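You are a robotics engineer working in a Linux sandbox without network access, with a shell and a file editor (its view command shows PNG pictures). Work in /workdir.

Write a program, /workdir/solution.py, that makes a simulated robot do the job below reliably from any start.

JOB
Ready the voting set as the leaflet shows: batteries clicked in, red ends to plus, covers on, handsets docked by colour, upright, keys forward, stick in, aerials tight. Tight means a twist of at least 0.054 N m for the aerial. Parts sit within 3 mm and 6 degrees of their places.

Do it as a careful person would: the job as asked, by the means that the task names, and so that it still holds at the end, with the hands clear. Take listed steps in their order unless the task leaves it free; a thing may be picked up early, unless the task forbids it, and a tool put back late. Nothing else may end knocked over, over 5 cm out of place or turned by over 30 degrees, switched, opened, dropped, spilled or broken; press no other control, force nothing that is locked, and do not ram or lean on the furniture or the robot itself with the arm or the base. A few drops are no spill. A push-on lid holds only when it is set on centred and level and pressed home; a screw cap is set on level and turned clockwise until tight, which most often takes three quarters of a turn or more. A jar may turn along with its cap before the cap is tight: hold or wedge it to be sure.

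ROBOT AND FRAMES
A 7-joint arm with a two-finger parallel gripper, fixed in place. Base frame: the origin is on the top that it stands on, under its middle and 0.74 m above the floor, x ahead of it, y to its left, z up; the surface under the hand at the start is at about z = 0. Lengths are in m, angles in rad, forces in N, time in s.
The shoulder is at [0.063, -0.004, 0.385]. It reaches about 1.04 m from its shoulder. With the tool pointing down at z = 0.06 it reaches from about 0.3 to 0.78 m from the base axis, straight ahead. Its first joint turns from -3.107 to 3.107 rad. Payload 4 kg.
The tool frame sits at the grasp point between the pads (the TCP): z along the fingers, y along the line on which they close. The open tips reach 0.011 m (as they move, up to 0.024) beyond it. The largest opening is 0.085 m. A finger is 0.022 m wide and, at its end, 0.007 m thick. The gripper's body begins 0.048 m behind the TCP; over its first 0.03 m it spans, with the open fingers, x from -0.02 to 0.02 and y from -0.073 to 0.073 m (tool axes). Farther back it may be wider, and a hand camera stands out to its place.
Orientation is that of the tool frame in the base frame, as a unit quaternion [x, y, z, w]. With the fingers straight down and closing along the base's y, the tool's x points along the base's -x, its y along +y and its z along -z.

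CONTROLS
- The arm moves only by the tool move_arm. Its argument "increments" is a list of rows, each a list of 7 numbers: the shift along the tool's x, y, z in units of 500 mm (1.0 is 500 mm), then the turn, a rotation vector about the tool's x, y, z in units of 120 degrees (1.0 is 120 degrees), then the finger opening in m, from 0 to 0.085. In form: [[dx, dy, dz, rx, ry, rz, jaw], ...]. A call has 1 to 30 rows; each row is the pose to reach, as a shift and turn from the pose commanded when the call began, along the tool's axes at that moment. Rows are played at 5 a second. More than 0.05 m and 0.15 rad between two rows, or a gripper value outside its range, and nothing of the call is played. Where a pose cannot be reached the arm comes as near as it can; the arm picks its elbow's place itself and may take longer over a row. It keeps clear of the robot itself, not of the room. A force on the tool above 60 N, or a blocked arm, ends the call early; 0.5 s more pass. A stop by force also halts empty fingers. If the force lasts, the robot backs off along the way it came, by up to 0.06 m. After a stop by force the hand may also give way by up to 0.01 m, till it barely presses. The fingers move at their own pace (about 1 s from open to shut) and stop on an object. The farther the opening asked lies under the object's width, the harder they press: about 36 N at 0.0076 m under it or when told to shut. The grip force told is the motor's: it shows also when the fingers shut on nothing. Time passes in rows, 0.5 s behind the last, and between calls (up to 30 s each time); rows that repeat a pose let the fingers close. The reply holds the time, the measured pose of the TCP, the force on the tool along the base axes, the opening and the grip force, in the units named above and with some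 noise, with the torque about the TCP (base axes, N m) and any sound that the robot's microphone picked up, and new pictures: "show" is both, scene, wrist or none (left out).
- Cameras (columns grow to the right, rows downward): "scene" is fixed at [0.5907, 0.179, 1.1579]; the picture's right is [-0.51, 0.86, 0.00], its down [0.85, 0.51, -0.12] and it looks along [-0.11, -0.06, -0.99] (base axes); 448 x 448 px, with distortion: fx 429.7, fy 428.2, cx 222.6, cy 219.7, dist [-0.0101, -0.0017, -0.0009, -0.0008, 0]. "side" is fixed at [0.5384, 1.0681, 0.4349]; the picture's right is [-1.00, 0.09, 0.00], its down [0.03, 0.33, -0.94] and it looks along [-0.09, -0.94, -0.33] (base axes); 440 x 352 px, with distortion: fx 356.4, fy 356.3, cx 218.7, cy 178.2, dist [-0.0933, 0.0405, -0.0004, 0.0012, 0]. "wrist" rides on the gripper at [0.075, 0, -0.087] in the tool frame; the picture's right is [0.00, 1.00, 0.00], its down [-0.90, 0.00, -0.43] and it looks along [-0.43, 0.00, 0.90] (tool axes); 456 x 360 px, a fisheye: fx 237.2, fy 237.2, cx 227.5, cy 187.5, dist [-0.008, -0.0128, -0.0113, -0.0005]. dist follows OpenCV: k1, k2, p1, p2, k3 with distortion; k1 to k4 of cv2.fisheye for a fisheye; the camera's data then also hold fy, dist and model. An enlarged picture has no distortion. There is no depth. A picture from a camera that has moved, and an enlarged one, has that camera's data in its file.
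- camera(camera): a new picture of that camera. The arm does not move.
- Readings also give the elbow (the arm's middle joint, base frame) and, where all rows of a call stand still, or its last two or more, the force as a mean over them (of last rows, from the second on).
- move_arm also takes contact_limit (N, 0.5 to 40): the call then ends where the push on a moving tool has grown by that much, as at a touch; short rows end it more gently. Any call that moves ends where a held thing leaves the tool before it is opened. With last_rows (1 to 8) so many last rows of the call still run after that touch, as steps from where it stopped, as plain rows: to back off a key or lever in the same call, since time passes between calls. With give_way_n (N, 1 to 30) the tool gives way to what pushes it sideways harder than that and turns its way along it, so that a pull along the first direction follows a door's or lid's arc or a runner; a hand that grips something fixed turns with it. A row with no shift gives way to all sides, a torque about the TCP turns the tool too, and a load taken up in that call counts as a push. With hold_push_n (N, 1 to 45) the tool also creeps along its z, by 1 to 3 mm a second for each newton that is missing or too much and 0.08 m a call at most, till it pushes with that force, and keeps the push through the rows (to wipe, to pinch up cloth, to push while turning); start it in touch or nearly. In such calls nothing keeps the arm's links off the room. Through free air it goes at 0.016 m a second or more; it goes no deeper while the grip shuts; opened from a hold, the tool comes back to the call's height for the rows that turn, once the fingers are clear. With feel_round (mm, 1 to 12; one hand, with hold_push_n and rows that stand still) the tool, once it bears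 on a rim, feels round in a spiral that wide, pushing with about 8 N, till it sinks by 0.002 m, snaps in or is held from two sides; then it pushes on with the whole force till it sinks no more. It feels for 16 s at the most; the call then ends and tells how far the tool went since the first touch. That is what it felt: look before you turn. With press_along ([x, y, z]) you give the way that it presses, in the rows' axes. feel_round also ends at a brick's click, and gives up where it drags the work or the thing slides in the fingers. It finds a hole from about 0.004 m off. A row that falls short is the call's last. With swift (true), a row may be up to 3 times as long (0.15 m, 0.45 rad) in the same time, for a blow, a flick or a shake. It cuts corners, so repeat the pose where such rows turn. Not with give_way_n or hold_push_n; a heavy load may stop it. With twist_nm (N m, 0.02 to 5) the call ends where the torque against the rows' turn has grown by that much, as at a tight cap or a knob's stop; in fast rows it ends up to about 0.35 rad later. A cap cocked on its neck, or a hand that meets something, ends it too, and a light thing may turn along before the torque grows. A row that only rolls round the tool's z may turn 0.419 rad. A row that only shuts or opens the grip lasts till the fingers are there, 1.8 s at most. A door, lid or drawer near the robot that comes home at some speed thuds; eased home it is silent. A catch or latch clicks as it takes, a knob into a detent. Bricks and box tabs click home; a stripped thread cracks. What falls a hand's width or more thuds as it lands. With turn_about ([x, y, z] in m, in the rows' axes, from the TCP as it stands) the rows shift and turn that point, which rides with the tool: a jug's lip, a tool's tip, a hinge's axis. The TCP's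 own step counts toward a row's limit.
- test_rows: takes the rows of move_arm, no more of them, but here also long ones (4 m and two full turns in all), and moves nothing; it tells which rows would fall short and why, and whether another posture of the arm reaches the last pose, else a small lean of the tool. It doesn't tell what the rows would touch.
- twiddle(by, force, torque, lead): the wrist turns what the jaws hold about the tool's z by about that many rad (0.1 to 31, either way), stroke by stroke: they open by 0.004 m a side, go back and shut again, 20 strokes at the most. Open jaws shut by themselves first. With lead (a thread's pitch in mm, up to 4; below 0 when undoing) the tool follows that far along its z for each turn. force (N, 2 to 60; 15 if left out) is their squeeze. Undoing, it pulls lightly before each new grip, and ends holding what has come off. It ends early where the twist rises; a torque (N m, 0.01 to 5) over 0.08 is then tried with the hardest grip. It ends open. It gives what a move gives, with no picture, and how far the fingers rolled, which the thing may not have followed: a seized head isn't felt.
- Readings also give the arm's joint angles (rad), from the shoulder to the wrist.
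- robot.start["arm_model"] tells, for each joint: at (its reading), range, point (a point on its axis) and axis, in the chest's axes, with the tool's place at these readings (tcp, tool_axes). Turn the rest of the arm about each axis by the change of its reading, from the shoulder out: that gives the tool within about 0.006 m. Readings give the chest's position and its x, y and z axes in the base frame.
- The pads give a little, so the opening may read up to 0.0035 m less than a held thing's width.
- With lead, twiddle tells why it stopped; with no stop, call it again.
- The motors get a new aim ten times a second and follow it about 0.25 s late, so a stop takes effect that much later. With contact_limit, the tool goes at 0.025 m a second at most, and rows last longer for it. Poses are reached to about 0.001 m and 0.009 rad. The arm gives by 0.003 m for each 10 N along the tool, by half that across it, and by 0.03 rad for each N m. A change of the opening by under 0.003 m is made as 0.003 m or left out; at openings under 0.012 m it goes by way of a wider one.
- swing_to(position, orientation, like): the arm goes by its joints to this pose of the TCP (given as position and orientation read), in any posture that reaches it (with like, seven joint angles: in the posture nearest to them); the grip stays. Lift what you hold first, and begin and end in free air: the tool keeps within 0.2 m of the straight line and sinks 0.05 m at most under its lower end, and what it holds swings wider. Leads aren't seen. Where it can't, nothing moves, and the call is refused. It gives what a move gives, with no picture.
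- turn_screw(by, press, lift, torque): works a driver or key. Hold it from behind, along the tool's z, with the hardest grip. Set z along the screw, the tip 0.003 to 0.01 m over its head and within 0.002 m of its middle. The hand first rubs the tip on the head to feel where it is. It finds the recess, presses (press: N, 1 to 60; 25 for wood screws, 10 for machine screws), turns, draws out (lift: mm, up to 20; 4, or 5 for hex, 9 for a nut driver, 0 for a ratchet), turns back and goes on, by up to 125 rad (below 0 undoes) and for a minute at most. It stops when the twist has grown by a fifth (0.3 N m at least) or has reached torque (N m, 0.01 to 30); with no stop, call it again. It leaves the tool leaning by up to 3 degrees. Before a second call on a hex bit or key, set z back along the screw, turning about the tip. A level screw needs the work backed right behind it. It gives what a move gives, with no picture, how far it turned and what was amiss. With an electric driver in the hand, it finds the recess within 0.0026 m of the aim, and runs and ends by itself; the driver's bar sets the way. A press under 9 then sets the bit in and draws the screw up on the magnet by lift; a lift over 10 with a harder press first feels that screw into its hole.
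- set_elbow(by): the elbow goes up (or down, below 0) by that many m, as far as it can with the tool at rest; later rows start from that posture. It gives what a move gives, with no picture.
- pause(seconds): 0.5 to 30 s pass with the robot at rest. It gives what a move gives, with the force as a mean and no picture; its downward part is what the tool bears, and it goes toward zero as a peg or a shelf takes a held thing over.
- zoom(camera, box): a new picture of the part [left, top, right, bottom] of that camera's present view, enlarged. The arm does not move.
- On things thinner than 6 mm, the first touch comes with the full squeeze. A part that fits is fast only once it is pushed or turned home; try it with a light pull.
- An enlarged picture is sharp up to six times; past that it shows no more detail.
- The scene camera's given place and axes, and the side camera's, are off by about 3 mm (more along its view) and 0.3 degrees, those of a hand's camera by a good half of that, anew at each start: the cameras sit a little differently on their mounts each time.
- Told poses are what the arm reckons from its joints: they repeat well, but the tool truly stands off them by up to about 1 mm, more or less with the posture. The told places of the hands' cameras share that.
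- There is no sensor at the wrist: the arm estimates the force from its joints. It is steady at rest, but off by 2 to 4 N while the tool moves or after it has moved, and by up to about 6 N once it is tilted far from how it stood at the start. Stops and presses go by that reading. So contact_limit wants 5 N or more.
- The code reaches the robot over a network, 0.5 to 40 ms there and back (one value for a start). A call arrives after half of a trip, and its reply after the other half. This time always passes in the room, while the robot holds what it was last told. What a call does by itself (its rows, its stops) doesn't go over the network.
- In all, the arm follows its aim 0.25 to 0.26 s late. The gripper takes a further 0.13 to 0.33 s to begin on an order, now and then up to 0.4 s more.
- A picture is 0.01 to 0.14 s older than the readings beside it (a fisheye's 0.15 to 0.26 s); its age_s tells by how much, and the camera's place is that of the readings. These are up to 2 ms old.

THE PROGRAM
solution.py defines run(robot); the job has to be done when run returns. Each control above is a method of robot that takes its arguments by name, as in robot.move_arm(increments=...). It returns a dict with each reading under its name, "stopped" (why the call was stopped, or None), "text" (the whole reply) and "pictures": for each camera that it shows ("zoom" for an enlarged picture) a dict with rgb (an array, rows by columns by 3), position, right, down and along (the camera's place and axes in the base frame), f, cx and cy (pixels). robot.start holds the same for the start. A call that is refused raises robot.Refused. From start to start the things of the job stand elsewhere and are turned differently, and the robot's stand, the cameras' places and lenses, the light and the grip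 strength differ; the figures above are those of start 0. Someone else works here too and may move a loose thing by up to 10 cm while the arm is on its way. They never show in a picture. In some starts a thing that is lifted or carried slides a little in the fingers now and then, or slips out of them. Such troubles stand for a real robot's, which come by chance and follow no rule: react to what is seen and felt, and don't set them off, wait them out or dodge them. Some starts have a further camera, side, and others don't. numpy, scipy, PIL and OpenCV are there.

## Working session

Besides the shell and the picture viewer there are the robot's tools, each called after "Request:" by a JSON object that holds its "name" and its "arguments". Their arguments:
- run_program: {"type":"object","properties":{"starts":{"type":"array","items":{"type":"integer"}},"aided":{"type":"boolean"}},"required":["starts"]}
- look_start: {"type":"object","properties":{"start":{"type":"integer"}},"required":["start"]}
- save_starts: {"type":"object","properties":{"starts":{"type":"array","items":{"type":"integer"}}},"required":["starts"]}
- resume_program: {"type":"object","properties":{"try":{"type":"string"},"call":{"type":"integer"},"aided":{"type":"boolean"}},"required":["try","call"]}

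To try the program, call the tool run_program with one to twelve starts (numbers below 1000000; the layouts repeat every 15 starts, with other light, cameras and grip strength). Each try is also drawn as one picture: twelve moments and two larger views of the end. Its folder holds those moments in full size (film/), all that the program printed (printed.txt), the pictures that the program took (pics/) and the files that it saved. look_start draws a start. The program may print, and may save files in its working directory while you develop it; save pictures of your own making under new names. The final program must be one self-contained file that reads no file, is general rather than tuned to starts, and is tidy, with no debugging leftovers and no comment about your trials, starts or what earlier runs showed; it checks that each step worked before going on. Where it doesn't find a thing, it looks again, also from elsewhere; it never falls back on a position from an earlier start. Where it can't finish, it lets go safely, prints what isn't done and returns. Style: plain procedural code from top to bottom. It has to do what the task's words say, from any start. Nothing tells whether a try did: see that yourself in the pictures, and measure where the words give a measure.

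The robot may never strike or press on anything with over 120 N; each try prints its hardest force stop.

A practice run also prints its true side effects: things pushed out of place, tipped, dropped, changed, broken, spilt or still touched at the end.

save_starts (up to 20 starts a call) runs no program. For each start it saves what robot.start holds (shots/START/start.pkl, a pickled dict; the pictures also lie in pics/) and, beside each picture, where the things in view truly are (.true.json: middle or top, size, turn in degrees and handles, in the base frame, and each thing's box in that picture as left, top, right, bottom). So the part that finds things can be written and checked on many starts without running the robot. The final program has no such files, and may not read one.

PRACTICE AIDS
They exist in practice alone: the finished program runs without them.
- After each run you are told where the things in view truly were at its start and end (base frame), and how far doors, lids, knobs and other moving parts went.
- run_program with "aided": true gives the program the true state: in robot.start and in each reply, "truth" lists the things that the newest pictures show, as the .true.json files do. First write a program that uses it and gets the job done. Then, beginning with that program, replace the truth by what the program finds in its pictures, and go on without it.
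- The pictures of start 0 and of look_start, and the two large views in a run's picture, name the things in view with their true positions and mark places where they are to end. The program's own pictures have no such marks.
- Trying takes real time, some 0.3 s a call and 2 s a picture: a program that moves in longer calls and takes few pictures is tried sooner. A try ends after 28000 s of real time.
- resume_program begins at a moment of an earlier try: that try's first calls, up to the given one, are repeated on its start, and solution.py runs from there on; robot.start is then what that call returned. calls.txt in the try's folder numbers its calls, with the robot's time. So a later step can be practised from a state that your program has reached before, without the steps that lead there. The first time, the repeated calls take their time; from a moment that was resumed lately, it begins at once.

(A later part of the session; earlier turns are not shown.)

```bash
cd /workdir/dev; cat p4_space.py p5_plans.py
```

```text
# ---------------------------------------------------------------- room to move

STAND = [(shift(0.0175, 0.0415, 0.0825), (0.104, 0.173, 0.018)), (shift(0.06, 0, 0.25), (0.05, 0.05, 0.17)),
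         (shift(-0.05, 0.17, 0.65), (0.03, 0.03, 0.55))]
STAND += [(flat(0, 0, 0.03, k * 45 * DEG), (0.111, 0.046, 0.035)) for k in range(4)]


def obstacles(skip=()):
    """Boxes, as pose and half size, round the robot's stand, the things and the wall behind the leaflet."""
    boxes = list(STAND)
    for name, thing in world.items():
        if name in skip or thing["pose"] is None:
            continue
        if name == "leaflet":
            boxes += [(thing["pose"] @ SHEET @ shift(z=-0.03), (0.215, 0.162, 0.035)),
                      (thing["pose"] @ shift(0, 0.39, 0.7), (1.5, 0.2, 0.7))]
        elif thing["kind"] == "aerial":
            boxes += [(thing["pose"], (0.004, 0.004, 0.0455)), (thing["pose"] @ shift(z=-0.015), (0.006, 0.006, 0.03))]
        elif thing["on"] not in names("handset"):
            boxes.append((thing["pose"], HALF[thing["kind"]]))
    return boxes


def hand_balls(width):
    """Balls (x, y, z, radius) that fill the hand and wrist, in the tool frame."""
    tip, y = tip_reach(width) / MM, width / 2 / MM
    balls = [(0, s, -68, 22) for s in (-18, 0, 18)] + [(62, s, -160, 26) for s in (-28, 0, 28)]
    balls += [(0, 0, -108, 41), (0, 0, -135, 44), (81, 0, -100, 26), (55, 0, -118, 15), (-48, 0, -105, 26)]
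    balls += [(0, 0, z, 52) for z in (-165, -205, -245, -285)]
    for side in (1, -1):
        balls += [(x, side * (y + 3.3), tip - z, 3.5) for x in (-7.5, 0, 7.5) for z in (3.5, 10, 18, 30)]
        balls += [(x, side * (y + 8.5), tip - z, 5) for x in (-3.5, 3.5) for z in (7, 16, 28)]
        knuckle, root = np.array([y + 19, tip - 48]), np.array([47 + y / 3, -85])
        for s, z in (knuckle - [12, -2], knuckle, (knuckle + root) / 2, root):
            balls += [(x, side * s, z, 11) for x in (-8, 8)]
    return np.array(balls) * MM


def thing_balls(kind, T=LEVEL):
    r = min(0.005, HALF[kind].min())
    spans = [np.linspace(r - half, half - r, int(np.ceil((half - r) / 0.007)) + 1) for half in HALF[kind]]
    centres = apply(T, grid(*spans))
    return np.column_stack([centres, np.full(len(centres), r)])


def distance(centres, radii, boxes):
    """For each row of balls, how near it comes to a box."""
    nearest = np.full(len(centres), 1.0)
    for T, half in boxes:
        d = np.abs((centres - T[:3, 3]) @ T[:3, :3]) - half
        d = np.linalg.norm(np.maximum(d, 0), axis=2) + np.minimum(d.max(2), 0) - radii
        nearest = np.minimum(nearest, d.min(1))
    return nearest


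def carried(tools, balls):
    tools = np.reshape(tools, (-1, 4, 4))
    return np.einsum("nij,mj->nmi", tools[:, :3, :3], balls[:, :3]) + tools[:, None, :3, 3]


def room(tools, balls, boxes):
    return distance(carried(tools, balls), balls[:, 3], boxes)


def height(tools, balls):
    return (carried(tools, balls)[..., 2] - balls[:, 3]).min(1)


def arm_room(q, boxes):
    """How near the forearm comes to a box."""
    points = forward(q)[1]
    share = np.linspace(0, 1, 9)[:, None]
    return distance(points[:, None, 3] * (1 - share) + points[:, None, 5] * share, 0.06, boxes)


def load_balls():
    """The hand as it is now, with what it holds."""
    balls = hand_balls(max(bot["width"], bot["jaw"]))
    return np.vstack([balls, thing_balls(world[bot["holds"]]["kind"], bot["held"])]) if bot["holds"] else balls


def clear_way(q0, q1):
    """Postures through which the arm gets from q0 to q1, raised at the shoulder as far as needed."""
    balls, boxes = load_balls(), obstacles(family(bot["holds"]))
    shoulder = np.eye(7)[1]
    best, most = None, -1.0
    for lift, ramp in [(0, 0.5)] + list(itertools.product((0.1, 0.2, 0.35, 0.55, 0.8, 1.1), (0.2, 0))):
        stops = [q0, q0 + ramp * (q1 - q0) - lift * shoulder, q1 - ramp * (q1 - q0) - lift * shoulder, q1]
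        stops = stops if lift else [q0, q1]
        q = np.vstack([np.linspace(a, b, int(np.abs((b - a) * [4, 4, 3, 3, 2, 2, 1]).max() / 0.1) + 2)
                       for a, b in zip(stops, stops[1:])])
        tools = forward(q)[0]
        free = np.min([room(tools, balls, boxes), height(tools, balls), arm_room(q, boxes)], 0)
        travelled = np.cumsum(np.r_[0, np.linalg.norm(np.diff(tools[:, :3, 3], axis=0), axis=1)])
        wanted = np.min([free[0] + travelled / 8, free[-1] + (travelled[-1] - travelled) / 8], 0)
        spare = (free - np.minimum(0.8 * wanted, 0.025) + 0.001).min()
        if spare > 0:
            return stops[1:]
        if spare > most and free.min() > 0.003:
            best, most = stops[1:], spare
    return best


# ---------------------------------------------------------------- moving

def trouble(why):
    raise RuntimeError(why)


def note(reply, still=False):
    """Keeps the readings of a reply."""
    bot.update(tool=pose(Rotation.from_quat(reply["orientation"]).as_matrix(), reply["position"]),
               joints=np.array(reply["joint angles"]), width=reply["width"], force=np.array(reply["force"]),
               stopped=reply["stopped"], still=still)
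    bot["snaps"] += any(word in line for line in reply["text"].splitlines() if line.startswith("heard")
                        for word in ("snap", "click"))
    if bot["holds"]:
        put(bot["holds"], bot["tool"] @ bot["held"])
    return reply


def check_hold():
    """Raises trouble if what was held has left the fingers."""
    name = bot["holds"]
    if name and bot["width"] < bot["held width"] - 0.003:
        world[name].update(pose=None, fell=True)
        bot["holds"] = None
        trouble(f"the {name} slipped out of the fingers")


def play(steps, **options):
    """Plays steps in the tool frame as rows; tells whether they were stopped."""
    rows = [[float(v) for v in (*step[:3, 3] / 0.5, *rotvec(step) / (120 * DEG), bot["jaw"])] for step in steps]
    note(bot["robot"].move_arm(increments=rows, **options))
    if bot["stopped"] and bot["holds"]:
        stopped = bot["stopped"]
        note(bot["robot"].pause(seconds=1.0), still=True)
        bot["stopped"] = stopped
    check_hold()
    return bool(bot["stopped"])


def glide(goal, stride=0.03, **options):
    """Moves the tool in a straight line; tells whether it was stopped on the way."""
    while True:
        step = inverse(bot["tool"]) @ goal
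        length, angle = gap(LEVEL, step)
        count = int(max(1, np.ceil(length / stride), np.ceil(angle / 0.12)))
        stopped = play([between(LEVEL, step, k / count) for k in range(1, min(count, 30) + 1)], **options)
        if stopped or count <= 30:
            return stopped


def nudge(v, **options):
    return glide(moved(bot["tool"], v), **options)


def approach(goal):
    """Goes slowly to a pose that should be free, and backs off if it is not."""
    start = bot["tool"]
    if glide(goal, stride=0.005, contact_limit=8):
        glide(start)
        trouble("the hand met something on its way")


def settle(goal, point=(0, 0, 0)):
    """Brings a point of the tool frame as near to its goal as steps of 1 mm and half a degree allow."""
    for _ in range(4):
        error = inverse(bot["tool"]) @ goal
        options = []
        for extra in grid((0, -1, 1), (0, -1, 1), (0,)):
            angles = (np.round(rotvec(error) / (0.5 * DEG) * 0.85) + extra) * 0.5 * DEG
            way = apply(error, point) - apply(turn(angles), point)
            step = np.round(way / MM * 0.9) * MM
            cost = np.hypot(np.linalg.norm((way - step)[:2]), 0.025 * np.linalg.norm(angles - rotvec(error)))
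            options.append((cost + 0.00005 * (step.any() or angles.any()), step, angles))
        _, step, angles = min(options, key=lambda option: option[0])
        if not step.any() and not angles.any():
            return
        play([shift(*step) @ turn(angles)] * 2)


def set_jaw(width):
    if abs(width - bot["jaw"]) > 0.002:
        bot["jaw"] = float(np.clip(width, 0, 0.085))
        play([LEVEL])


def rest():
    if not bot["still"]:
        note(bot["robot"].pause(seconds=0.5), still=True)
        check_hold()


def swing(goal, like):
    try:
        note(bot["robot"].swing_to(position=goal[:3, 3].tolist(), like=like.tolist(),
                                   orientation=Rotation.from_matrix(goal[:3, :3]).as_quat().tolist()))
    except bot["robot"].Refused:
        way = [between(bot["tool"], goal, t) for t in np.linspace(0.1, 1, 10)]
        if min(room(way, load_balls(), obstacles(family(bot["holds"]))).min(), height(way, load_balls()).min()) < 0.005:
            raise
        glide(goal, stride=0.02)
    if bot["stopped"]:
        rest()
        trouble("the arm was stopped in a swing")
    check_hold()


def travel(goal, q=None):
    """Swings the arm to a pose in free air, round what is in the way."""
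    if q is None:
        (q,), (cost,) = postures([goal])
        if cost == np.inf:
            trouble("a place is out of reach")
    for _ in range(3):
        stops = clear_way(bot["joints"], q)
        if stops:
            break
        nudge(0.04 * Z, stride=0.01, contact_limit=10)
    else:
        trouble("there is no clear way for the arm")
    for stop in stops:
        parts = int(np.abs((stop - bot["joints"]) * [1, 1, 0.7, 0.7, 0.5, 0.5, 0]).max() / 0.9) + 1
        for like in np.linspace(bot["joints"], stop, parts + 1)[1:]:
            swing(goal if np.allclose(like, q) else forward(like[None])[0][0], like)


# ---------------------------------------------------------------- keeping track

def add(name, kind, colour=None):
    world[name] = dict(kind=kind, colour=colour, pose=None, last=None, on=None, home=False, fell=False)


def put(name, T, on=None):
    """Records where a thing is and what carries it; what it carries itself goes along."""
    world[name].update(pose=T, last=T, on=on, seat=inverse(world[on]["pose"]) @ T if on else None)
    for other, thing in world.items():
        if thing["on"] == name:
            put(other, T @ thing["seat"], name)


def family(name):
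    return [name] + [member for other in world if name and world[other]["on"] == name for member in family(other)]


def names(kind):
    return [name for name, thing in world.items() if thing["kind"] == kind]


def extent(name):
    """The heights of a thing's lowest and highest point."""
    T = world[name]["pose"]
    half = np.abs(T[2, :3]) @ HALF[world[name]["kind"]]
    return T[2, 3] - half, T[2, 3] + half


def stands(name):
    return abs(world[name]["pose"][2, np.argmax(HALF[world[name]["kind"]])]) > 0.9


# ---------------------------------------------------------------- choosing grasps and places

GRIP_DEPTHS = {"handset": (0.025, 0.014), "cover": (0.02,), "stick": (0.022, 0.015), "aerial": (0.028,),
               "battery": (0.02,)}


def grasps(name):
    """Ways to take a thing as it rests, each with the tool's pose, the width gripped and a cost."""
    T, kind = world[name]["pose"], world[name]["kind"]
    half, up = HALF[kind], np.argmax(np.abs(T[2, :3]))
    bottom, top = extent(name)
    sides = [(np.arctan2(T[1, k], T[0, k]), 2 * half[k], half[3 - up - k]) for k in range(3) if k != up]
    if kind in ("aerial", "battery") and stands(name):
        sides = [(a * DEG, 0.011 if kind == "aerial" else 0.014, 0) for a in range(0, 180, 15)]
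    found = []
    for (across, width, length), side in itertools.product(sides, (90 * DEG, -90 * DEG)):
        if width > 0.07:
            continue
        spare = length - 0.016
        offsets = (0, spare, -spare) if spare > 0.005 else (0,)
        pitches = np.array((0, 15, -15, 30, -30, 45, -45, 57, -57)) * DEG
        for offset, pitch, depth in itertools.product(offsets, pitches, GRIP_DEPTHS[kind]):
            anchor = apply(flat(*T[:2, 3], top - depth + 0.008, across + side), (offset, 0, 0))
            tool = hand_down(anchor, across + side, pitch) @ shift(z=0.008 - tip_reach(width))
            lowest = apply(tool, pad(width, 1)[0])[:, 2].min()
            tool[2, 3] += max(0, bottom + (0.0043 if top - bottom > 0.012 else 0.003) - lowest)
            cost = abs(pitch) + 0.3 * bool(offset) + 0.6 * (depth < GRIP_DEPTHS[kind][0])
            cost += 0.6 * (kind == "battery" and width > 0.02) + 0.2 * (width > 0.06)
            found.append(dict(tool=tool, width=width, pitch=pitch, offset=offset, cost=cost))
    return found


def passable(paths, balls, boxes):
    """For rows of tool poses to be passed in a straight line: the posture at the first, and a cost."""
    paths = np.array(paths)
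    steps = np.concatenate([paths[:, :-1] * (1 - t) + paths[:, 1:] * t for t in np.linspace(0, 1, 4)], 1)
    free = room(steps, balls, boxes).reshape(len(paths), -1).min(1)
    large = balls[balls[:, 3] > 0.01]
    free = np.minimum(free, height(steps, large).reshape(len(paths), -1).min(1) - 0.003)
    first, cost = np.zeros((len(paths), 7)), np.where(free > 0.0015, 100 * np.maximum(0.008 - free, 0), np.inf)
    i = np.flatnonzero(cost < np.inf)
    if len(i):
        first[i], effort = postures(paths[i, 0])
        q = first[i]
        for k in range(paths.shape[1]):
            q, reached = solve(paths[i, k], q)
            effort = np.where(reached & (arm_room(q, boxes) > 0.005), np.maximum(effort, strain(q)), np.inf)
        cost[i] += effort
    return first, cost


def way_out(name, grasp, boxes):
    """Shifts that lift a gripped thing clear: straight up, or first out from under the robot's stand."""
    back = -unit(grasp["tool"][:3, 2] * [1, 1, 0]) * (grasp["pitch"] != 0)
    hand, load = hand_balls(grasp["width"]), thing_balls(world[name]["kind"], grasp["held"])
    around = obstacles(family(name) + [world[name]["on"]])
    for way in [[0.06 * Z]] + [[z * Z, z * Z + 0.06 * back, 0.06 * Z + 0.08 * back] for z in (0.03, 0.012)]:
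        stops = [moved(grasp["tool"], v) for v in way]
        tools = [between(a, b, t) for a, b in zip([grasp["tool"]] + stops, stops) for t in (0.34, 0.67, 1)]
        if room(tools, hand, boxes).min() > 0.001 and room(tools[1:], load, around).min() > 0.002:
            if solve(stops[-1:], grasp["q"][None])[1][0]:
                return way
    return None


def open_grasps(name, options, boxes):
    """Those of the grasps that the arm can get to and lift the thing from, the easiest first."""
    thing, found = world[name], []
    core = [(thing["pose"], HALF[thing["kind"]] - 0.004)]
    for width in {option["width"] for option in options}:
        batch = [option for option in options if option["width"] == width]
        paths = [[option["tool"] @ shift(z=-0.055), option["tool"]] for option in batch]
        openings = (width + 0.016, width + 0.008)
        firsts, costs = zip(*[passable(paths, hand_balls(opening), boxes + core) for opening in openings])
        costs = np.array(costs) + [[0], [0.4]]
        for i, (option, k) in enumerate(zip(batch, costs.argmin(0))):
            if costs[k, i] < np.inf:
                cost = option["cost"] + costs[k, i] + 0.1 * np.abs(firsts[k][i] - bot["joints"]).max()
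                found.append(dict(option, opening=openings[k], hover=paths[i][0], q=firsts[k][i], cost=cost,
                                  held=inverse(option["tool"]) @ thing["pose"]))
    found = [dict(grasp, way=way_out(name, grasp, boxes)) for grasp in sorted(found, key=lambda g: g["cost"])[:40]]
    return [grasp for grasp in found if grasp["way"]]


def best_pair(options, goals, boxes, rise):
    """The cheapest of the grasps together with one of the goals (pose, cost) that it can bring the thing to."""
    best = None
    for width in {option["width"] for option in options}:
        pairs = [(option, goal, extra) for option in options if option["width"] == width for goal, extra in goals]
        tools = [goal @ inverse(option["held"]) for option, goal, _ in pairs]
        pairs = [(*pair, tool) for pair, tool in zip(pairs, tools) if tool[2, 2] < -0.45]
        if not pairs:
            continue
        first, cost = passable([[moved(pair[3], rise * Z), pair[3]] for pair in pairs], hand_balls(width + 0.008), boxes)
        for (option, goal, extra, tool), q, c in zip(pairs, first, cost):
            c += option["cost"] + extra + 0.08 * np.abs(q - option["q"]).max()
            if c < (best["total"] if best else np.inf):
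                best = dict(option, goal=goal, goal_q=q, total=c)
    return best


def free_spots(name):
    """Places on the table with room round them for a thing, the handiest first."""
    radius = np.sort(HALF[world[name]["kind"]])[2]
    spots = bot["table"]
    reach = np.linalg.norm(spots[:, :2] - bot["points"][1, :2], axis=1)
    spots, reach = spots[(reach > 0.32) & (reach < 0.66)], reach[(reach > 0.32) & (reach < 0.66)]
    free = distance(spots[:, None] + np.outer((0.005, 0.07), Z), radius, obstacles(family(name)))
    near = np.linalg.norm(spots - world[name]["pose"][:3, 3], axis=1)
    cost = 40 * np.maximum(0.06 - free, 0) + 8 * np.maximum(np.abs(reach - 0.48) - 0.08, 0) + near
    chosen = []
    for spot in spots[np.argsort(cost)[:200]][free[np.argsort(cost)[:200]] > 0.015]:
        if all(np.linalg.norm(spot - other) > 0.06 for other in chosen):
            chosen.append(spot)
    return chosen[:8]


def can_rest(held, rests):
    """Whether a thing held like this can be set down in one of these attitudes, with the hand above it."""
    return any((how @ inverse(held))[2, 2] < -0.45 for how in rests)


def plan_aside(name, options, rests, next_grip=None):
    """A grasp and a free place at which to set the thing down in one of the given attitudes, handy for a next grip."""
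    kind, boxes = world[name]["kind"], obstacles(family(name))
    options = [option for option in options if can_rest(option["held"], rests)][:10]
    for spot in free_spots(name) if options else ():
        goals = [resting(kind, how, *spot, yaw * DEG) for how in rests for yaw in range(0, 360, 30)]
        costs = np.zeros(len(goals))
        if next_grip is not None:
            paths = [[goal @ inverse(next_grip) @ shift(z=z) for z in (-0.055, 0)] for goal in goals]
            costs = 2 * passable(paths, hand_balls(0.066), boxes)[1]
        plan = best_pair(options, list(zip(goals, costs)), boxes, 0.06)
        if plan:
            return plan
    return None


def attitude(T):
    """How a thing in this pose rests, apart from its place and heading."""
    if T is None:
        return LEVEL
    k = np.argmax(np.abs(T[2, :3]))
    up, ahead = np.eye(3)[k] * np.sign(T[2, k]), np.eye(3)[(k + 1) % 3]
    return pose(np.array([ahead, np.cross(up, ahead), up]))
```

```bash
cd /workdir/dev; cat p6_looking.py p7_handling.py
```

```text
# ---------------------------------------------------------------- finding things

SURE = {"leaflet": 0.55, "dock": 0.7, "handset": 0.68, "cover": 0.72, "battery": 0.55, "rack": 0.45, "holder": 0.42,
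        "stick": 0.55, "aerial": 0.55}
WIDE_REACHES = (7, 4, 2.5, 2)
CLOSE_REACHES = (20, 12) + WIDE_REACHES


def shape_of(name):
    thing = world[name]
    is_open = thing["kind"] == "handset" and not world[f"{thing['colour']} cover"]["home"]
    return SHAPES["open handset" if is_open else thing["kind"]]


def body_of(name):
    return placed(shape_of(name), world[name]["pose"])


def layers_of(name):
    layers = [(shape_of(name), PAINT.get(world[name]["kind"], world[name]["colour"]))]
    return layers + [(DOCK_MARKS, "bright"), (DOCK_SLOTS, "dark")] if name == "dock" else layers


def robot_shape(q):
    """The outline of the arm in a posture, and of its stand."""
    (tool,), (points,), _ = forward(q[None])
    shape = [(points[[1, 3]], 0.06), (points[[3, 5]], 0.06), (np.array([points[5], apply(tool, -0.1 * Z)]), 0.052)]
    shape += placed(fingers(bot["width"]) + [box(30, 105, -50, 50, -185, -80), box(-70, -30, -20, 20, -130, -80)], tool)
    return shape + [(apply(T, grid((-1, 1), (-1, 1), (-1, 1)) * half), 0.0) for T, half in STAND[:3]]


def scene_picture(raw):
    pic = prepared(raw)
    pic["pose"] = moved(pic["pose"], bot["scene error"])
    hide(pic, robot_shape(bot["joints"]), 2)
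    return pic


def hand_picture(raw):
    pic = prepared(raw, bot["gain"], bot["mount error"])
    if raw.get("model") == "fisheye":
        rows, columns = np.indices(pic["seen"].shape)
        pic["seen"] *= np.hypot(columns - pic["cx"], rows - pic["cy"]) < 0.97 * pic["f"]
    hide(pic, placed(fingers(bot["width"]), bot["tool"]), 4)
    return pic


def wide_view():
    rest()
    return hand_picture(bot["robot"].camera(camera="wrist")["pictures"]["wrist"])


def close_up(points):
    """An enlarged picture of these points from the hand's camera."""
    rest()
    view = dict(bot["robot"].start["pictures"]["wrist"], pose=bot["tool"] @ CAMERA_MOUNT)
    uv = project(view, points)
    middle, half = (uv.min(0) + uv.max(0)) / 2, np.clip(np.ptp(uv, axis=0).max() / 2 + 14, 30, 150)
    size = np.array(view["rgb"].shape[1::-1])
    middle = np.clip(middle, half, size - half)
    frame = [int(v) for v in (*(middle - half), *(middle + half))]
    return hand_picture(bot["robot"].zoom(camera="wrist", box=frame)["pictures"]["zoom"])


def from_above(pics):
    """Joins pictures taken from one point into an evenly lit view of the table from straight above."""
    eye, pitch = pics[0]["pose"][:3, 3], 0.0015
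    xs, ys = np.meshgrid(np.arange(-0.3, 1.1, pitch), np.arange(0.8, -0.8, -pitch))
    ground = np.column_stack([xs.ravel(), ys.ravel(), np.zeros(xs.size)])
    total, cover, seen = 0, 0, 0
    for pic in pics:
        uv = project(pic, ground).reshape(*xs.shape, 2)
        total = total + sample(pic["rgb"].astype(np.float32), uv)
        cover = cover + sample(np.ones_like(pic["seen"]), uv)
        seen = seen + sample(pic["seen"], uv)
    rgb = total / np.maximum(cover, 0.01)[..., None]
    view = dict(position=eye, right=X, down=-Y, along=-Z, f=eye[2] / pitch, rgb=rgb,
                cx=(eye[0] + 0.3) / pitch, cy=(0.8 - eye[1]) / pitch)
    gain = white_balance(rgb * (seen > 0.99)[..., None])
    wood = presence(prepared(view, gain), "table") * (seen > 0.99)
    light, weight = (cv2.GaussianBlur(cv2.resize(m, None, fx=0.1, fy=0.1, interpolation=cv2.INTER_AREA), (0, 0), 3)
                     for m in (rgb * np.float32(gain) * wood[..., None], wood))
    light = cv2.resize((light + 0.01 * WOOD) / (weight[..., None] + 0.01), rgb.shape[1::-1])
    pic = prepared(view, gain * WOOD / light)
    pic["seen"] = (seen > 0.99).astype(np.float32)
    pic["table"] = np.zeros_like(pic["seen"])
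    wood = cv2.morphologyEx((wood > 0.5).astype(np.uint8), cv2.MORPH_OPEN, disc(4))
    count, labels, stats, _ = cv2.connectedComponentsWithStats(wood)
    if count > 1:
        large = 1 + np.flatnonzero(stats[1:, 4] > 0.1 * stats[1:, 4].max())
        cv2.fillConvexPoly(pic["table"], cv2.convexHull(cv2.findNonZero(np.isin(labels, large).astype(np.uint8))), 1)
    return pic


def spots_on(pic, mask, step):
    """Points of the table's plane, a step apart, that a mask of the picture covers."""
    xs, ys = np.arange(-0.25, 1.05, step), np.arange(-0.75, 0.75, step)
    spots = grid(xs, ys, (0,))
    return spots[sample(mask, project(pic, spots).reshape(len(xs), len(ys), 2)).ravel() > 0.5]


def spots_round(T, floor, radius, step):
    span = np.arange(-radius, radius + 1e-6, step)
    return grid(span + T[0, 3], span + T[1, 3], (floor,))


def shade(pic, name):
    """A copy of the picture without what stands in front of a thing or could be taken for it."""
    pic, thing = dict(pic), world[name]
    eye, spread = pic["pose"][:3, 3], np.linspace(-1, 1, 5)
    targets = apply(thing["pose"], grid(spread, spread, (-1, 1)) * HALF[thing["kind"]])
    rays = (eye + np.linspace(0.2, 0.96, 30)[:, None, None] * (targets - eye)).reshape(1, -1, 3)
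    for other, near in world.items():
        if other in (name, thing["on"], "leaflet") or near["pose"] is None or near["on"] in names("handset"):
            continue
        if np.min(apply(inverse(pic["pose"]), body_of(other)[0][0])[:, 2]) < 0.01:
            continue
        if (other == bot["holds"] or near["on"] == name or near["colour"] == thing["colour"] and other != "dock"
                or distance(rays, 0.002, [(near["pose"], HALF[near["kind"]])])[0] < 0):
            hide(pic, body_of(other), 3)
    return pic


def find(pic, name, spots, rests, reaches=(4, 2.5, 2)):
    """Where, among the spots, the picture shows a thing in one of these attitudes; None if nowhere."""
    thing = world[name]
    kind = thing["kind"]
    T, score = max((search(pic, kind, thing["colour"], rest, spots) for rest in rests), key=lambda found: found[1])
    if score < SURE[kind]:
        return None
    if kind == "leaflet":
        return fit(pic, layers_of(name), T, (0.02, 0.02, 0, 0, 0, 0.1), reaches=(16, 10, 6, 3))[0]
    T = fit(pic, layers_of(name)[:1], T, (0.005, 0.005, 0, 0, 0, 0.1), reaches=reaches)[0]
    twin = pose(turn(Z, np.pi)[:3, :3] @ T[:3, :3], T[:3, 3])
    if kind == "dock":
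        return max(T, twin, key=lambda D: stripes(pic, D).max(1).sum())
    if kind in ("battery", "aerial") or thing["last"] is None:
        return T
    return min(T, twin, key=lambda option: gap(option, thing["last"])[1])


def stripes(pic, dock):
    """How much of each colour (rows) shows on the stripe before each slot (columns)."""
    points = np.array([apply(dock, grid(np.arange(-18, 19, 6) + x, (-46, -42), (22,)) * MM) for x in SLOTS])
    return np.array([level_of(pic, presence(pic, colour), points)[0] for colour in COLOURS])


def spot(pic, wanted):
    """Looks for the wanted things in a view from above; returns those that it does not show."""
    for name, thing in world.items():
        if thing["pose"] is not None and not any(name in family(other) for other in wanted):
            hide(pic, body_of(name))
    missing = []
    for name in wanted:
        thing = world[name]
        spots = spots_on(pic, pic["table"], search_step(thing["kind"]))
        T = find(pic, name, spots, RESTS.get(thing["kind"], [LEVEL]) if thing["fell"] else [attitude(thing["last"])])
        if T is None:
            missing.append(name)
            continue
        if name == "dock" and "slots" not in bot:
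            levels = stripes(pic, T)
            order = max(itertools.permutations(range(3)), key=lambda order: levels[range(3), order].sum())
            bot["slots"] = {colour: SLOTS[k] * MM for colour, k in zip(COLOURS, order)}
        if name == "holder" and thing["last"] is None:
            thing["pose"] = T
            put("stick", T @ shift(0, 0, 0.024), "holder")
            for aerial, x in zip(names("aerial"), (-0.05, 0.05)):
                put(aerial, T @ shift(x, 0, 0.0385), "holder")
        put(name, T)
        for member in family(name):
            hide(pic, body_of(member))
    return missing


def park(points):
    """Lifts the arm to where it hides the fewest of these points from the scene camera."""
    view = prepared(bot["robot"].start["pictures"]["scene"])
    uv = project(view, points)[None]
    goals = [flat(0.06, 0, 0, a) @ hand_down((0.32, 0, 0.45), 0) for a in np.arange(-120, 61, 15) * DEG]
    q, cost = postures(goals)
    cost += [np.mean(sample(draw(view, robot_shape(posture)), uv)) * 100 for posture in q]
    k = np.argmin(cost + 1.5 * np.abs(q[:, 0] - bot["joints"][0]))
    travel(goals[k], q[k])
    rest()


def scene_view():
    rows, columns = bot["robot"].start["pictures"]["scene"]["rgb"].shape[:2]
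    tiles = [[x, y, x + columns // 2 + 4, y + rows // 2 + 4] for x in (0, columns // 2 - 4) for y in (0, rows // 2 - 4)]
    return from_above([scene_picture(bot["robot"].zoom(camera="scene", box=tile)["pictures"]["zoom"]) for tile in tiles])


def survey():
    """Finds all that stands on its own: with the scene camera and the arm aside, then from the hand."""
    wanted = [name for name, thing in world.items() if thing["on"] is None and name != bot["holds"]
              and (thing["last"] is not None or thing["kind"] not in ("stick", "aerial"))
              and (name != "leaflet" or thing["pose"] is None)]
    unseen = bot["table"]
    for _ in range(2):
        park(unseen)
        pic = scene_view()
        inner = spots_on(pic, cv2.erode(pic["table"], disc(50)), 0.02)
        bot["table"] = np.unique(np.vstack([bot["table"], inner]), axis=0)
        unseen = np.vstack([bot["table"][:1], spots_on(pic, pic["table"] * (1 - pic["seen"]), 0.02)])
        wanted = spot(pic, wanted)
        if not wanted:
            return
    views = [flat(0.06, 0, 0, a) @ hand_down((r, 0, 0.26), 0, pitch)
             for a in np.arange(-100, 101, 40) * DEG for r, pitch in ((0.34, 0), (0.66, 25 * DEG))]
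    last = world[wanted[0]]["last"]
    for view in sorted(views, key=lambda T: gap(T, bot["tool"] if last is None else last)[0]):
        (q,), (cost,) = passable([[view, view]], hand_balls(0.085) + [0, 0, 0, 0.03], obstacles())
        if wanted and cost < np.inf and np.linalg.norm(bot["table"][:, :2] - view[:2, 3], axis=1).min() < 0.1:
            travel(view, q)
            wanted = spot(from_above([wide_view()]), wanted)
    for name in wanted:
        world[name]["pose"] = None


def look_around():
    """Checks that the things near the hand are where they were, and follows any that has been moved."""
    wide = wide_view()
    for name, thing in world.items():
        if thing["pose"] is None or thing["on"] or name in (bot["holds"], "leaflet"):
            continue
        T, kind = thing["pose"], thing["kind"]
        if distance(bot["tool"][None, None, :3, 3], 0, [(T, HALF[kind])])[0] > 0.2:
            continue
        pic, floor, how, step = shade(wide, name), extent(name)[0], attitude(T), search_step(kind)
        top = grid(np.linspace(-0.8, 0.8, 5), (-0.6, 0, 0.6), (0.5,)) * (np.abs(how[:3, :3]) @ HALF[kind])
        (bare,), (seen,) = level_of(pic, presence(pic, "table"), apply(T @ inverse(how), top)[None])
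        if seen < 0.25:
            continue
        near, share = fit(pic, layers_of(name)[:1], T, (0.003, 0.003, 0, 0, 0, 0.03), reaches=WIDE_REACHES)
        if share > 0.65 and bare < 0.5 or kind in ("rack", "holder"):
            if share > 0.65 and seen > 0.95:
                put(name, near)
            continue
        found = find(pic, name, spots_round(T, floor, 3 * step, step), [how], WIDE_REACHES)
        if found is None and bare > 0.5:
            found = find(pic, name, spots_round(T, 0, 0.12, step), [how], WIDE_REACHES)
            if found is None:
                thing["pose"] = None
                trouble(f"the {name} is no longer where it was")
        if found is not None and (bare > 0.5 or fit(pic, layers_of(name)[:1], found, [0] * 6, reaches=(2,))[1] > share):
            put(name, found)


def top_mark(pic, name, T):
    """How clearly a handset in this pose shows the marks that tell its top end."""
    def strongest(colour, xs, ys, z):
        points = np.array([apply(T, grid((x,), ys, (z,)) * MM) for x in xs])
        levels, seen = level_of(pic, likeness(pic, colour), points)
        return levels.max() if seen.min() > 0.3 else np.nan

    cells = [world[other] for other in family(name) if world[other]["kind"] == "battery"]
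    if apply(inverse(T), pic["pose"][:3, 3])[2] < 0:
        return strongest("dark", (-30, -29), (-19, 19), -11.5) + strongest("dark", (54, 55), (-19, 19), -11.5)
    if world[f"{world[name]['colour']} cover"]["home"]:
        return sum(strongest("dark", x + np.arange(-1, 1.1, 0.2), range(-20, 21, 2), 11.5) for x in (-30.2, 36.2))
    if cells:
        return strongest("red", (21, 23), [cell["seat"][1, 3] / MM + y for cell in cells for y in (-2, 0, 2)], 6.5)
    return strongest("bright", np.arange(13, 15.7, 0.4), (-11.8, -11, -7, -6.2, 6.2, 7, 11, 11.8), -6.5)


def best_fit(pic, name, starts, slack, axes=LEVEL):
    """The best of the fits from these poses to an enlarged picture; None if none is good."""
    scale = pic["f"] / gap(pic["pose"], starts[0])[0]
    reaches = np.geomspace(np.clip(0.003 * scale, 12, 35), 2, 7)
    best, needed = None, 0.35
    for start in starts:
        T, share = fit(pic, layers_of(name), start, slack, axes, reaches)
        if share > needed:
            best, needed = T, share + 0.06
        needed = max(needed, 0.55)
        if needed > 0.9:
            break
    return best


def locate(name, near=None):
    """Measures a resting thing, or the part of it near a point, in an enlarged picture."""
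    thing = world[name]
    if thing["pose"] is None:
        trouble(f"the {name} has not been found")
    T, half = thing["pose"], HALF[thing["kind"]]
    points = apply(T, grid((-1, 1), (-1, 1), (-1, 1)) * (half + 0.003))
    if near is not None:
        points = apply(T, np.clip(apply(inverse(T), near) + grid((-0.07, 0.07), (-0.07, 0.07), (0,)), -half, half))
    pic = shade(close_up(points), name)
    lean = 0.02 * (thing["kind"] == "aerial" and stands(name))
    starts = [moved(T, v) for v in sorted(grid((0, -4, 4), (0, -4, 4), (0,)) * MM, key=np.linalg.norm)]
    T = best_fit(pic, name, starts, (0.004, 0.004, 0.0006, lean, lean, 0.05))
    if T is None:
        trouble(f"the {name} does not show clearly")
    if thing["kind"] == "handset":
        twin = T @ turn(Z, np.pi)
        lead = top_mark(pic, name, T) - top_mark(pic, name, twin)
        if abs(lead) > 0.05:
            thing["top known"] = True
        if lead < -0.05:
            T = fit(pic, layers_of(name), twin, (0.002, 0.002, 0.0003, 0, 0, 0.02))[0]
    put(name, T, thing["on"])
    return pic


def regard():
    """Measures how the held thing sits between the pads, in which it can slide and pivot."""
    name, tool = bot["holds"], bot["tool"]
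    pic = shade(close_up(np.vstack([part for part, _ in body_of(name)])), name)
    starts = [tool @ shift(x * MM, 0, z * MM + 0.015) @ turn(Y, pitch * DEG) @ shift(z=-0.015) @ bot["held"]
              for x, z, pitch in sorted(grid((0, -4, 4, -9, 9), (0, 5), (0, -12, 12)), key=np.linalg.norm)]
    T = best_fit(pic, name, starts, (0.004, 0.0003, 0.002, 0.004, 0.12, 0.004), tool)
    if T is None:
        trouble(f"the {name} has moved in the fingers")
    bot["held"] = inverse(tool) @ T
    put(name, T)


def calibrate():
    """Over bare table, takes the hand camera's colour cast and, from the finger pads, its true seat."""
    spots = free_spots("stick")
    if not spots:
        trouble("there is no free place on the table")
    travel(hand_down(spots[0] + 0.15 * Z, np.arctan2(spots[0][1], spots[0][0] - 0.06)))
    set_jaw(0.085)
    bot["gain"] = white_balance(wide_view()["rgb"])
    pads, eye = [pad(bot["width"], 1), pad(bot["width"], -1)], CAMERA_MOUNT[:3, 3]
    pic = close_up(apply(bot["tool"], np.vstack([points for points, _ in pads])))
    pic.update(pose=CAMERA_MOUNT, seen=np.ones_like(pic["seen"]))
    hide(pic, finger_backs(bot["width"]), 4)
    T, share = fit(pic, [(placed(pads, shift(*-eye)), "dark")], shift(*eye), [0.003] * 3 + [0.005] * 3,
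                   reaches=CLOSE_REACHES)
    if share > 0.4:
        bot["mount error"] = inverse(CAMERA_MOUNT) @ inverse(T @ shift(*-eye)) @ CAMERA_MOUNT


def align_scene():
    """Takes the scene camera's error from where the hand's camera finds the dock."""
    before = world["dock"]["pose"]
    views = [before @ hand_down((0, 0, 0.25), a * 90 * DEG, 15 * DEG) for a in range(4)]
    q, cost = passable([[view, view] for view in views], hand_balls(0.085) + [0, 0, 0, 0.01], obstacles())
    if cost.min() < np.inf:
        travel(views[cost.argmin()], q[cost.argmin()])
        pic = wide_view()
        T = find(pic, "dock", spots_round(before, 0, 0.03, 0.015), [LEVEL], WIDE_REACHES)
        if T is not None and gap(T, before)[0] < 0.025:
            bot["scene error"] = T[:3, 3] - before[:3, 3]
            for name, thing in world.items():
                if thing["on"] is None and thing["pose"] is not None:
                    put(name, moved(thing["pose"], bot["scene error"]))


# ---------------------------------------------------------------- handling

RISE = 0.06


def is_at(goal):
    length, angle = gap(bot["tool"], goal)
    return length < 0.025 and angle < 0.3


def take(name, planner):
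    """Picks a thing up as the planner says, after a look from just above it; returns the plan, if there is one."""
    for looks in range(5):
        plan = planner()
        if plan is None:
            return None
        if looks and is_at(plan["hover"]):
            break
        set_jaw(min(bot["jaw"], plan["opening"]))
        travel(plan["hover"], plan["q"])
        set_jaw(plan["opening"])
        look_around()
        locate(name)
    else:
        trouble(f"the {name} does not stay where it was seen")
    set_jaw(plan["opening"])
    glide(plan["hover"])
    approach(plan["tool"] @ shift(z=-0.002))
    settle(plan["tool"], 0.015 * Z)
    held = inverse(bot["tool"]) @ world[name]["pose"]
    set_jaw(plan["width"] - 0.009)
    play([LEVEL])
    if abs(bot["width"] - plan["width"]) > 0.0035:
        set_jaw(plan["opening"])
        glide(plan["hover"])
        trouble(f"the fingers did not close on the {name}")
    held[1, 3] = 0
    bot.update({"holds": name, "held": held, "held width": bot["width"]})
    world[name].update(fell=False, home=False)
    start = bot["tool"]
    for v in plan["way"]:
        glide(moved(start, v), stride=0.015)
    return plan


def present_grasp():
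    return dict(held=bot["held"], width=bot["held width"], q=bot["joints"], cost=0)


def line_up(goals, target=None):
    """Carries what is held over the handiest of its goals, measures it and the target there; returns that goal."""
    name = bot["holds"]
    skip = family(name) + (family(target) if target in names("handset") else [])
    for looks in range(5):
        plan = best_pair([present_grasp()], goals(), obstacles(skip), RISE)
        if plan is None:
            trouble(f"the {name} cannot be brought to its place in this grip")
        hover = moved(plan["goal"] @ inverse(bot["held"]), RISE * Z)
        if looks and is_at(hover):
            return plan["goal"]
        travel(hover, plan["goal_q"])
        regard()
        look_around()
        if target:
            locate(target, plan["goal"][:3, 3])
    trouble(f"the place for the {name} does not stay where it was seen")


def press(level, force, step=0.001):
    """Pushes the tool down to a height, a force or a click, yielding sideways; returns the height reached."""
    start, base, snaps, sent = bot["tool"], bot["force"], bot["snaps"], np.zeros(3)
    for _ in range(40):
        load = bot["force"] - base
        if bot["tool"][2, 3] < level + 0.0005 or load[2] >= force:
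            break
        clicked = bot["snaps"] > snaps
        down = min(step, max(0.001, bot["tool"][2, 3] - level))
        v = np.r_[np.round(load[:2] / 4) * MM, -down]
        sent += v
        if nudge(v) or clicked:
            break
    reached = bot["tool"][2, 3]
    strained = bot["tool"][:3, 3] - start[:3, 3] - sent
    if strained[2] > 0.003:
        nudge(0.8 * strained, stride=0.01)
    return reached


def foot():
    """The middle of the held thing's underside, in the tool frame."""
    name = bot["holds"]
    return apply(inverse(bot["tool"]), (*world[name]["pose"][:2, 3], extent(name)[0]))


def lower_to(goal, above):
    """Brings the held thing exactly over a pose; returns the tool's height for that pose."""
    tool = goal @ inverse(bot["held"])
    if bot["tool"][2, 3] > tool[2, 3] + above + 0.01:
        glide(moved(tool, (bot["tool"][2, 3] - tool[2, 3]) * Z))
        approach(moved(tool, (above + 0.002) * Z))
    settle(moved(tool, above * Z), foot())
    return tool[2, 3]


def feel_in(goal, depth, width=0.0):
    """Lowers the held thing into an opening; where it lands on the rim, feels round that wide for the way in."""
    level = lower_to(goal, depth + 0.002)
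    if press(level, 3.5) > level + 0.45 * depth and width:
        play([LEVEL] * 5, hold_push_n=4, feel_round=width)
    if bot["tool"][2, 3] > level + 0.45 * depth:
        nudge(0.03 * Z, stride=0.01)
        trouble(f"the {bot['holds']} does not go in")


def let_go(play_room=0.008):
    name, bot["holds"] = bot["holds"], None
    set_jaw(bot["width"] + 2 * play_room)
    return name


def set_down(goal):
    """Sets what is held down on the table and lifts the hand clear."""
    name = bot["holds"]

    def if_free():
        free = room(goal, thing_balls(world[name]["kind"]), obstacles(family(name)))[0]
        return [(goal, 0)] if free > 0.008 else []

    line_up(if_free)
    level = lower_to(goal, 0.003)
    if press(level - 0.006, 3) < level - 0.005:
        trouble(f"there is no table under the {name}")
    let_go()
    put(name, pose(goal[:3, :3], (*world[name]["pose"][:2, 3], goal[2, 3])))
    back_off()


def move_aside(name, rests=None, depth=1, next_grip=None):
    """Takes a thing to a free and handy place: in two steps if it has to be tipped, after moving what blocks it."""
    T = world[name]["pose"]
    rests = rests or [attitude(T)]

    def planner(without=()):
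        options = open_grasps(name, grasps(name), obstacles(family(name) + list(without)))
        return plan_aside(name, options, rests, next_grip)

    plan = take(name, planner)
    if plan:
        set_down(plan["goal"])
        return
    grips = [inverse(grasp["tool"]) @ T for grasp in sorted(grasps(name), key=lambda grasp: grasp["cost"])]
    grips = [held for held in grips if can_rest(held, rests)]
    if depth and grips and not any(np.allclose(how[2], attitude(T)[2]) for how in rests):
        move_aside(name, next_grip=grips[0])
        move_aside(name, rests, depth=0)
        return
    loose = [other for other, thing in world.items() if thing["kind"] in GRIP_DEPTHS and other != name
             and thing["pose"] is not None and not thing["home"] and gap(thing["pose"], T)[0] < 0.16]
    loose.sort(key=lambda other: gap(world[other]["pose"], T)[0])
    for group in [[other] for other in loose] + [loose[:k] for k in range(2, len(loose) + 1)]:
        if depth and planner([member for other in group for member in family(other)]):
            for other in group:
                move_aside(other, depth=0)
            move_aside(name, rests, 0, next_grip)
            return
    trouble(f"the hand cannot get at the {name}")


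def take_for(name, suits, goals, skip=()):
    """Picks a thing up in a grip that suits one of its goals; tells whether there is such a grip."""
    def planner():
        options = open_grasps(name, [grasp for grasp in grasps(name) if suits(grasp)], obstacles(family(name)))
        return best_pair(options, goals(), obstacles(family(name) + list(skip)), RISE)

    return take(name, planner) is not None


def press_home(point, travel_left):
    """Presses on a point with the closed finger tips, until a click or as hard as a fit can need."""
    tool = hand_down(point + tip_reach(0) * Z, yaw_of(bot["tool"]))
    glide(moved(bot["tool"], max(0, tool[2, 3] + 0.012 - bot["tool"][2, 3]) * Z))
    set_jaw(0)
    glide(moved(tool, 0.008 * Z))
    settle(moved(tool, 0.003 * Z), tip_reach(0) * Z)
    press(tool[2, 3] - travel_left - 0.004, 47, 0.003)
    nudge((tool[2, 3] + 0.045 - bot["tool"][2, 3]) * Z)


def back_off():
    """Draws the hand up, or back along the fingers, whichever way is clearer."""
    balls, boxes = load_balls(), obstacles(family(bot["holds"]))
    if min(room(bot["tool"], balls, boxes)[0], height(bot["tool"], balls)[0]) < 0.02:
        ways = [0.06 * Z, -0.06 * bot["tool"][:3, 2]]
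        free = [room([moved(bot["tool"], v * k) for k in (0.3, 0.6, 1)], balls, boxes) for v in ways]
        nudge(ways[np.argmax(np.sum(free, 1))], stride=0.012)


def free_hand():
    """Sets down whatever the hand still holds."""
    back_off()
    if bot["holds"]:
        name = bot["holds"]
        plan = plan_aside(name, [present_grasp()], RESTS.get(world[name]["kind"], [LEVEL]))
        if plan is None:
            trouble(f"there is no place to set the {name} down")
        set_down(plan["goal"])
```

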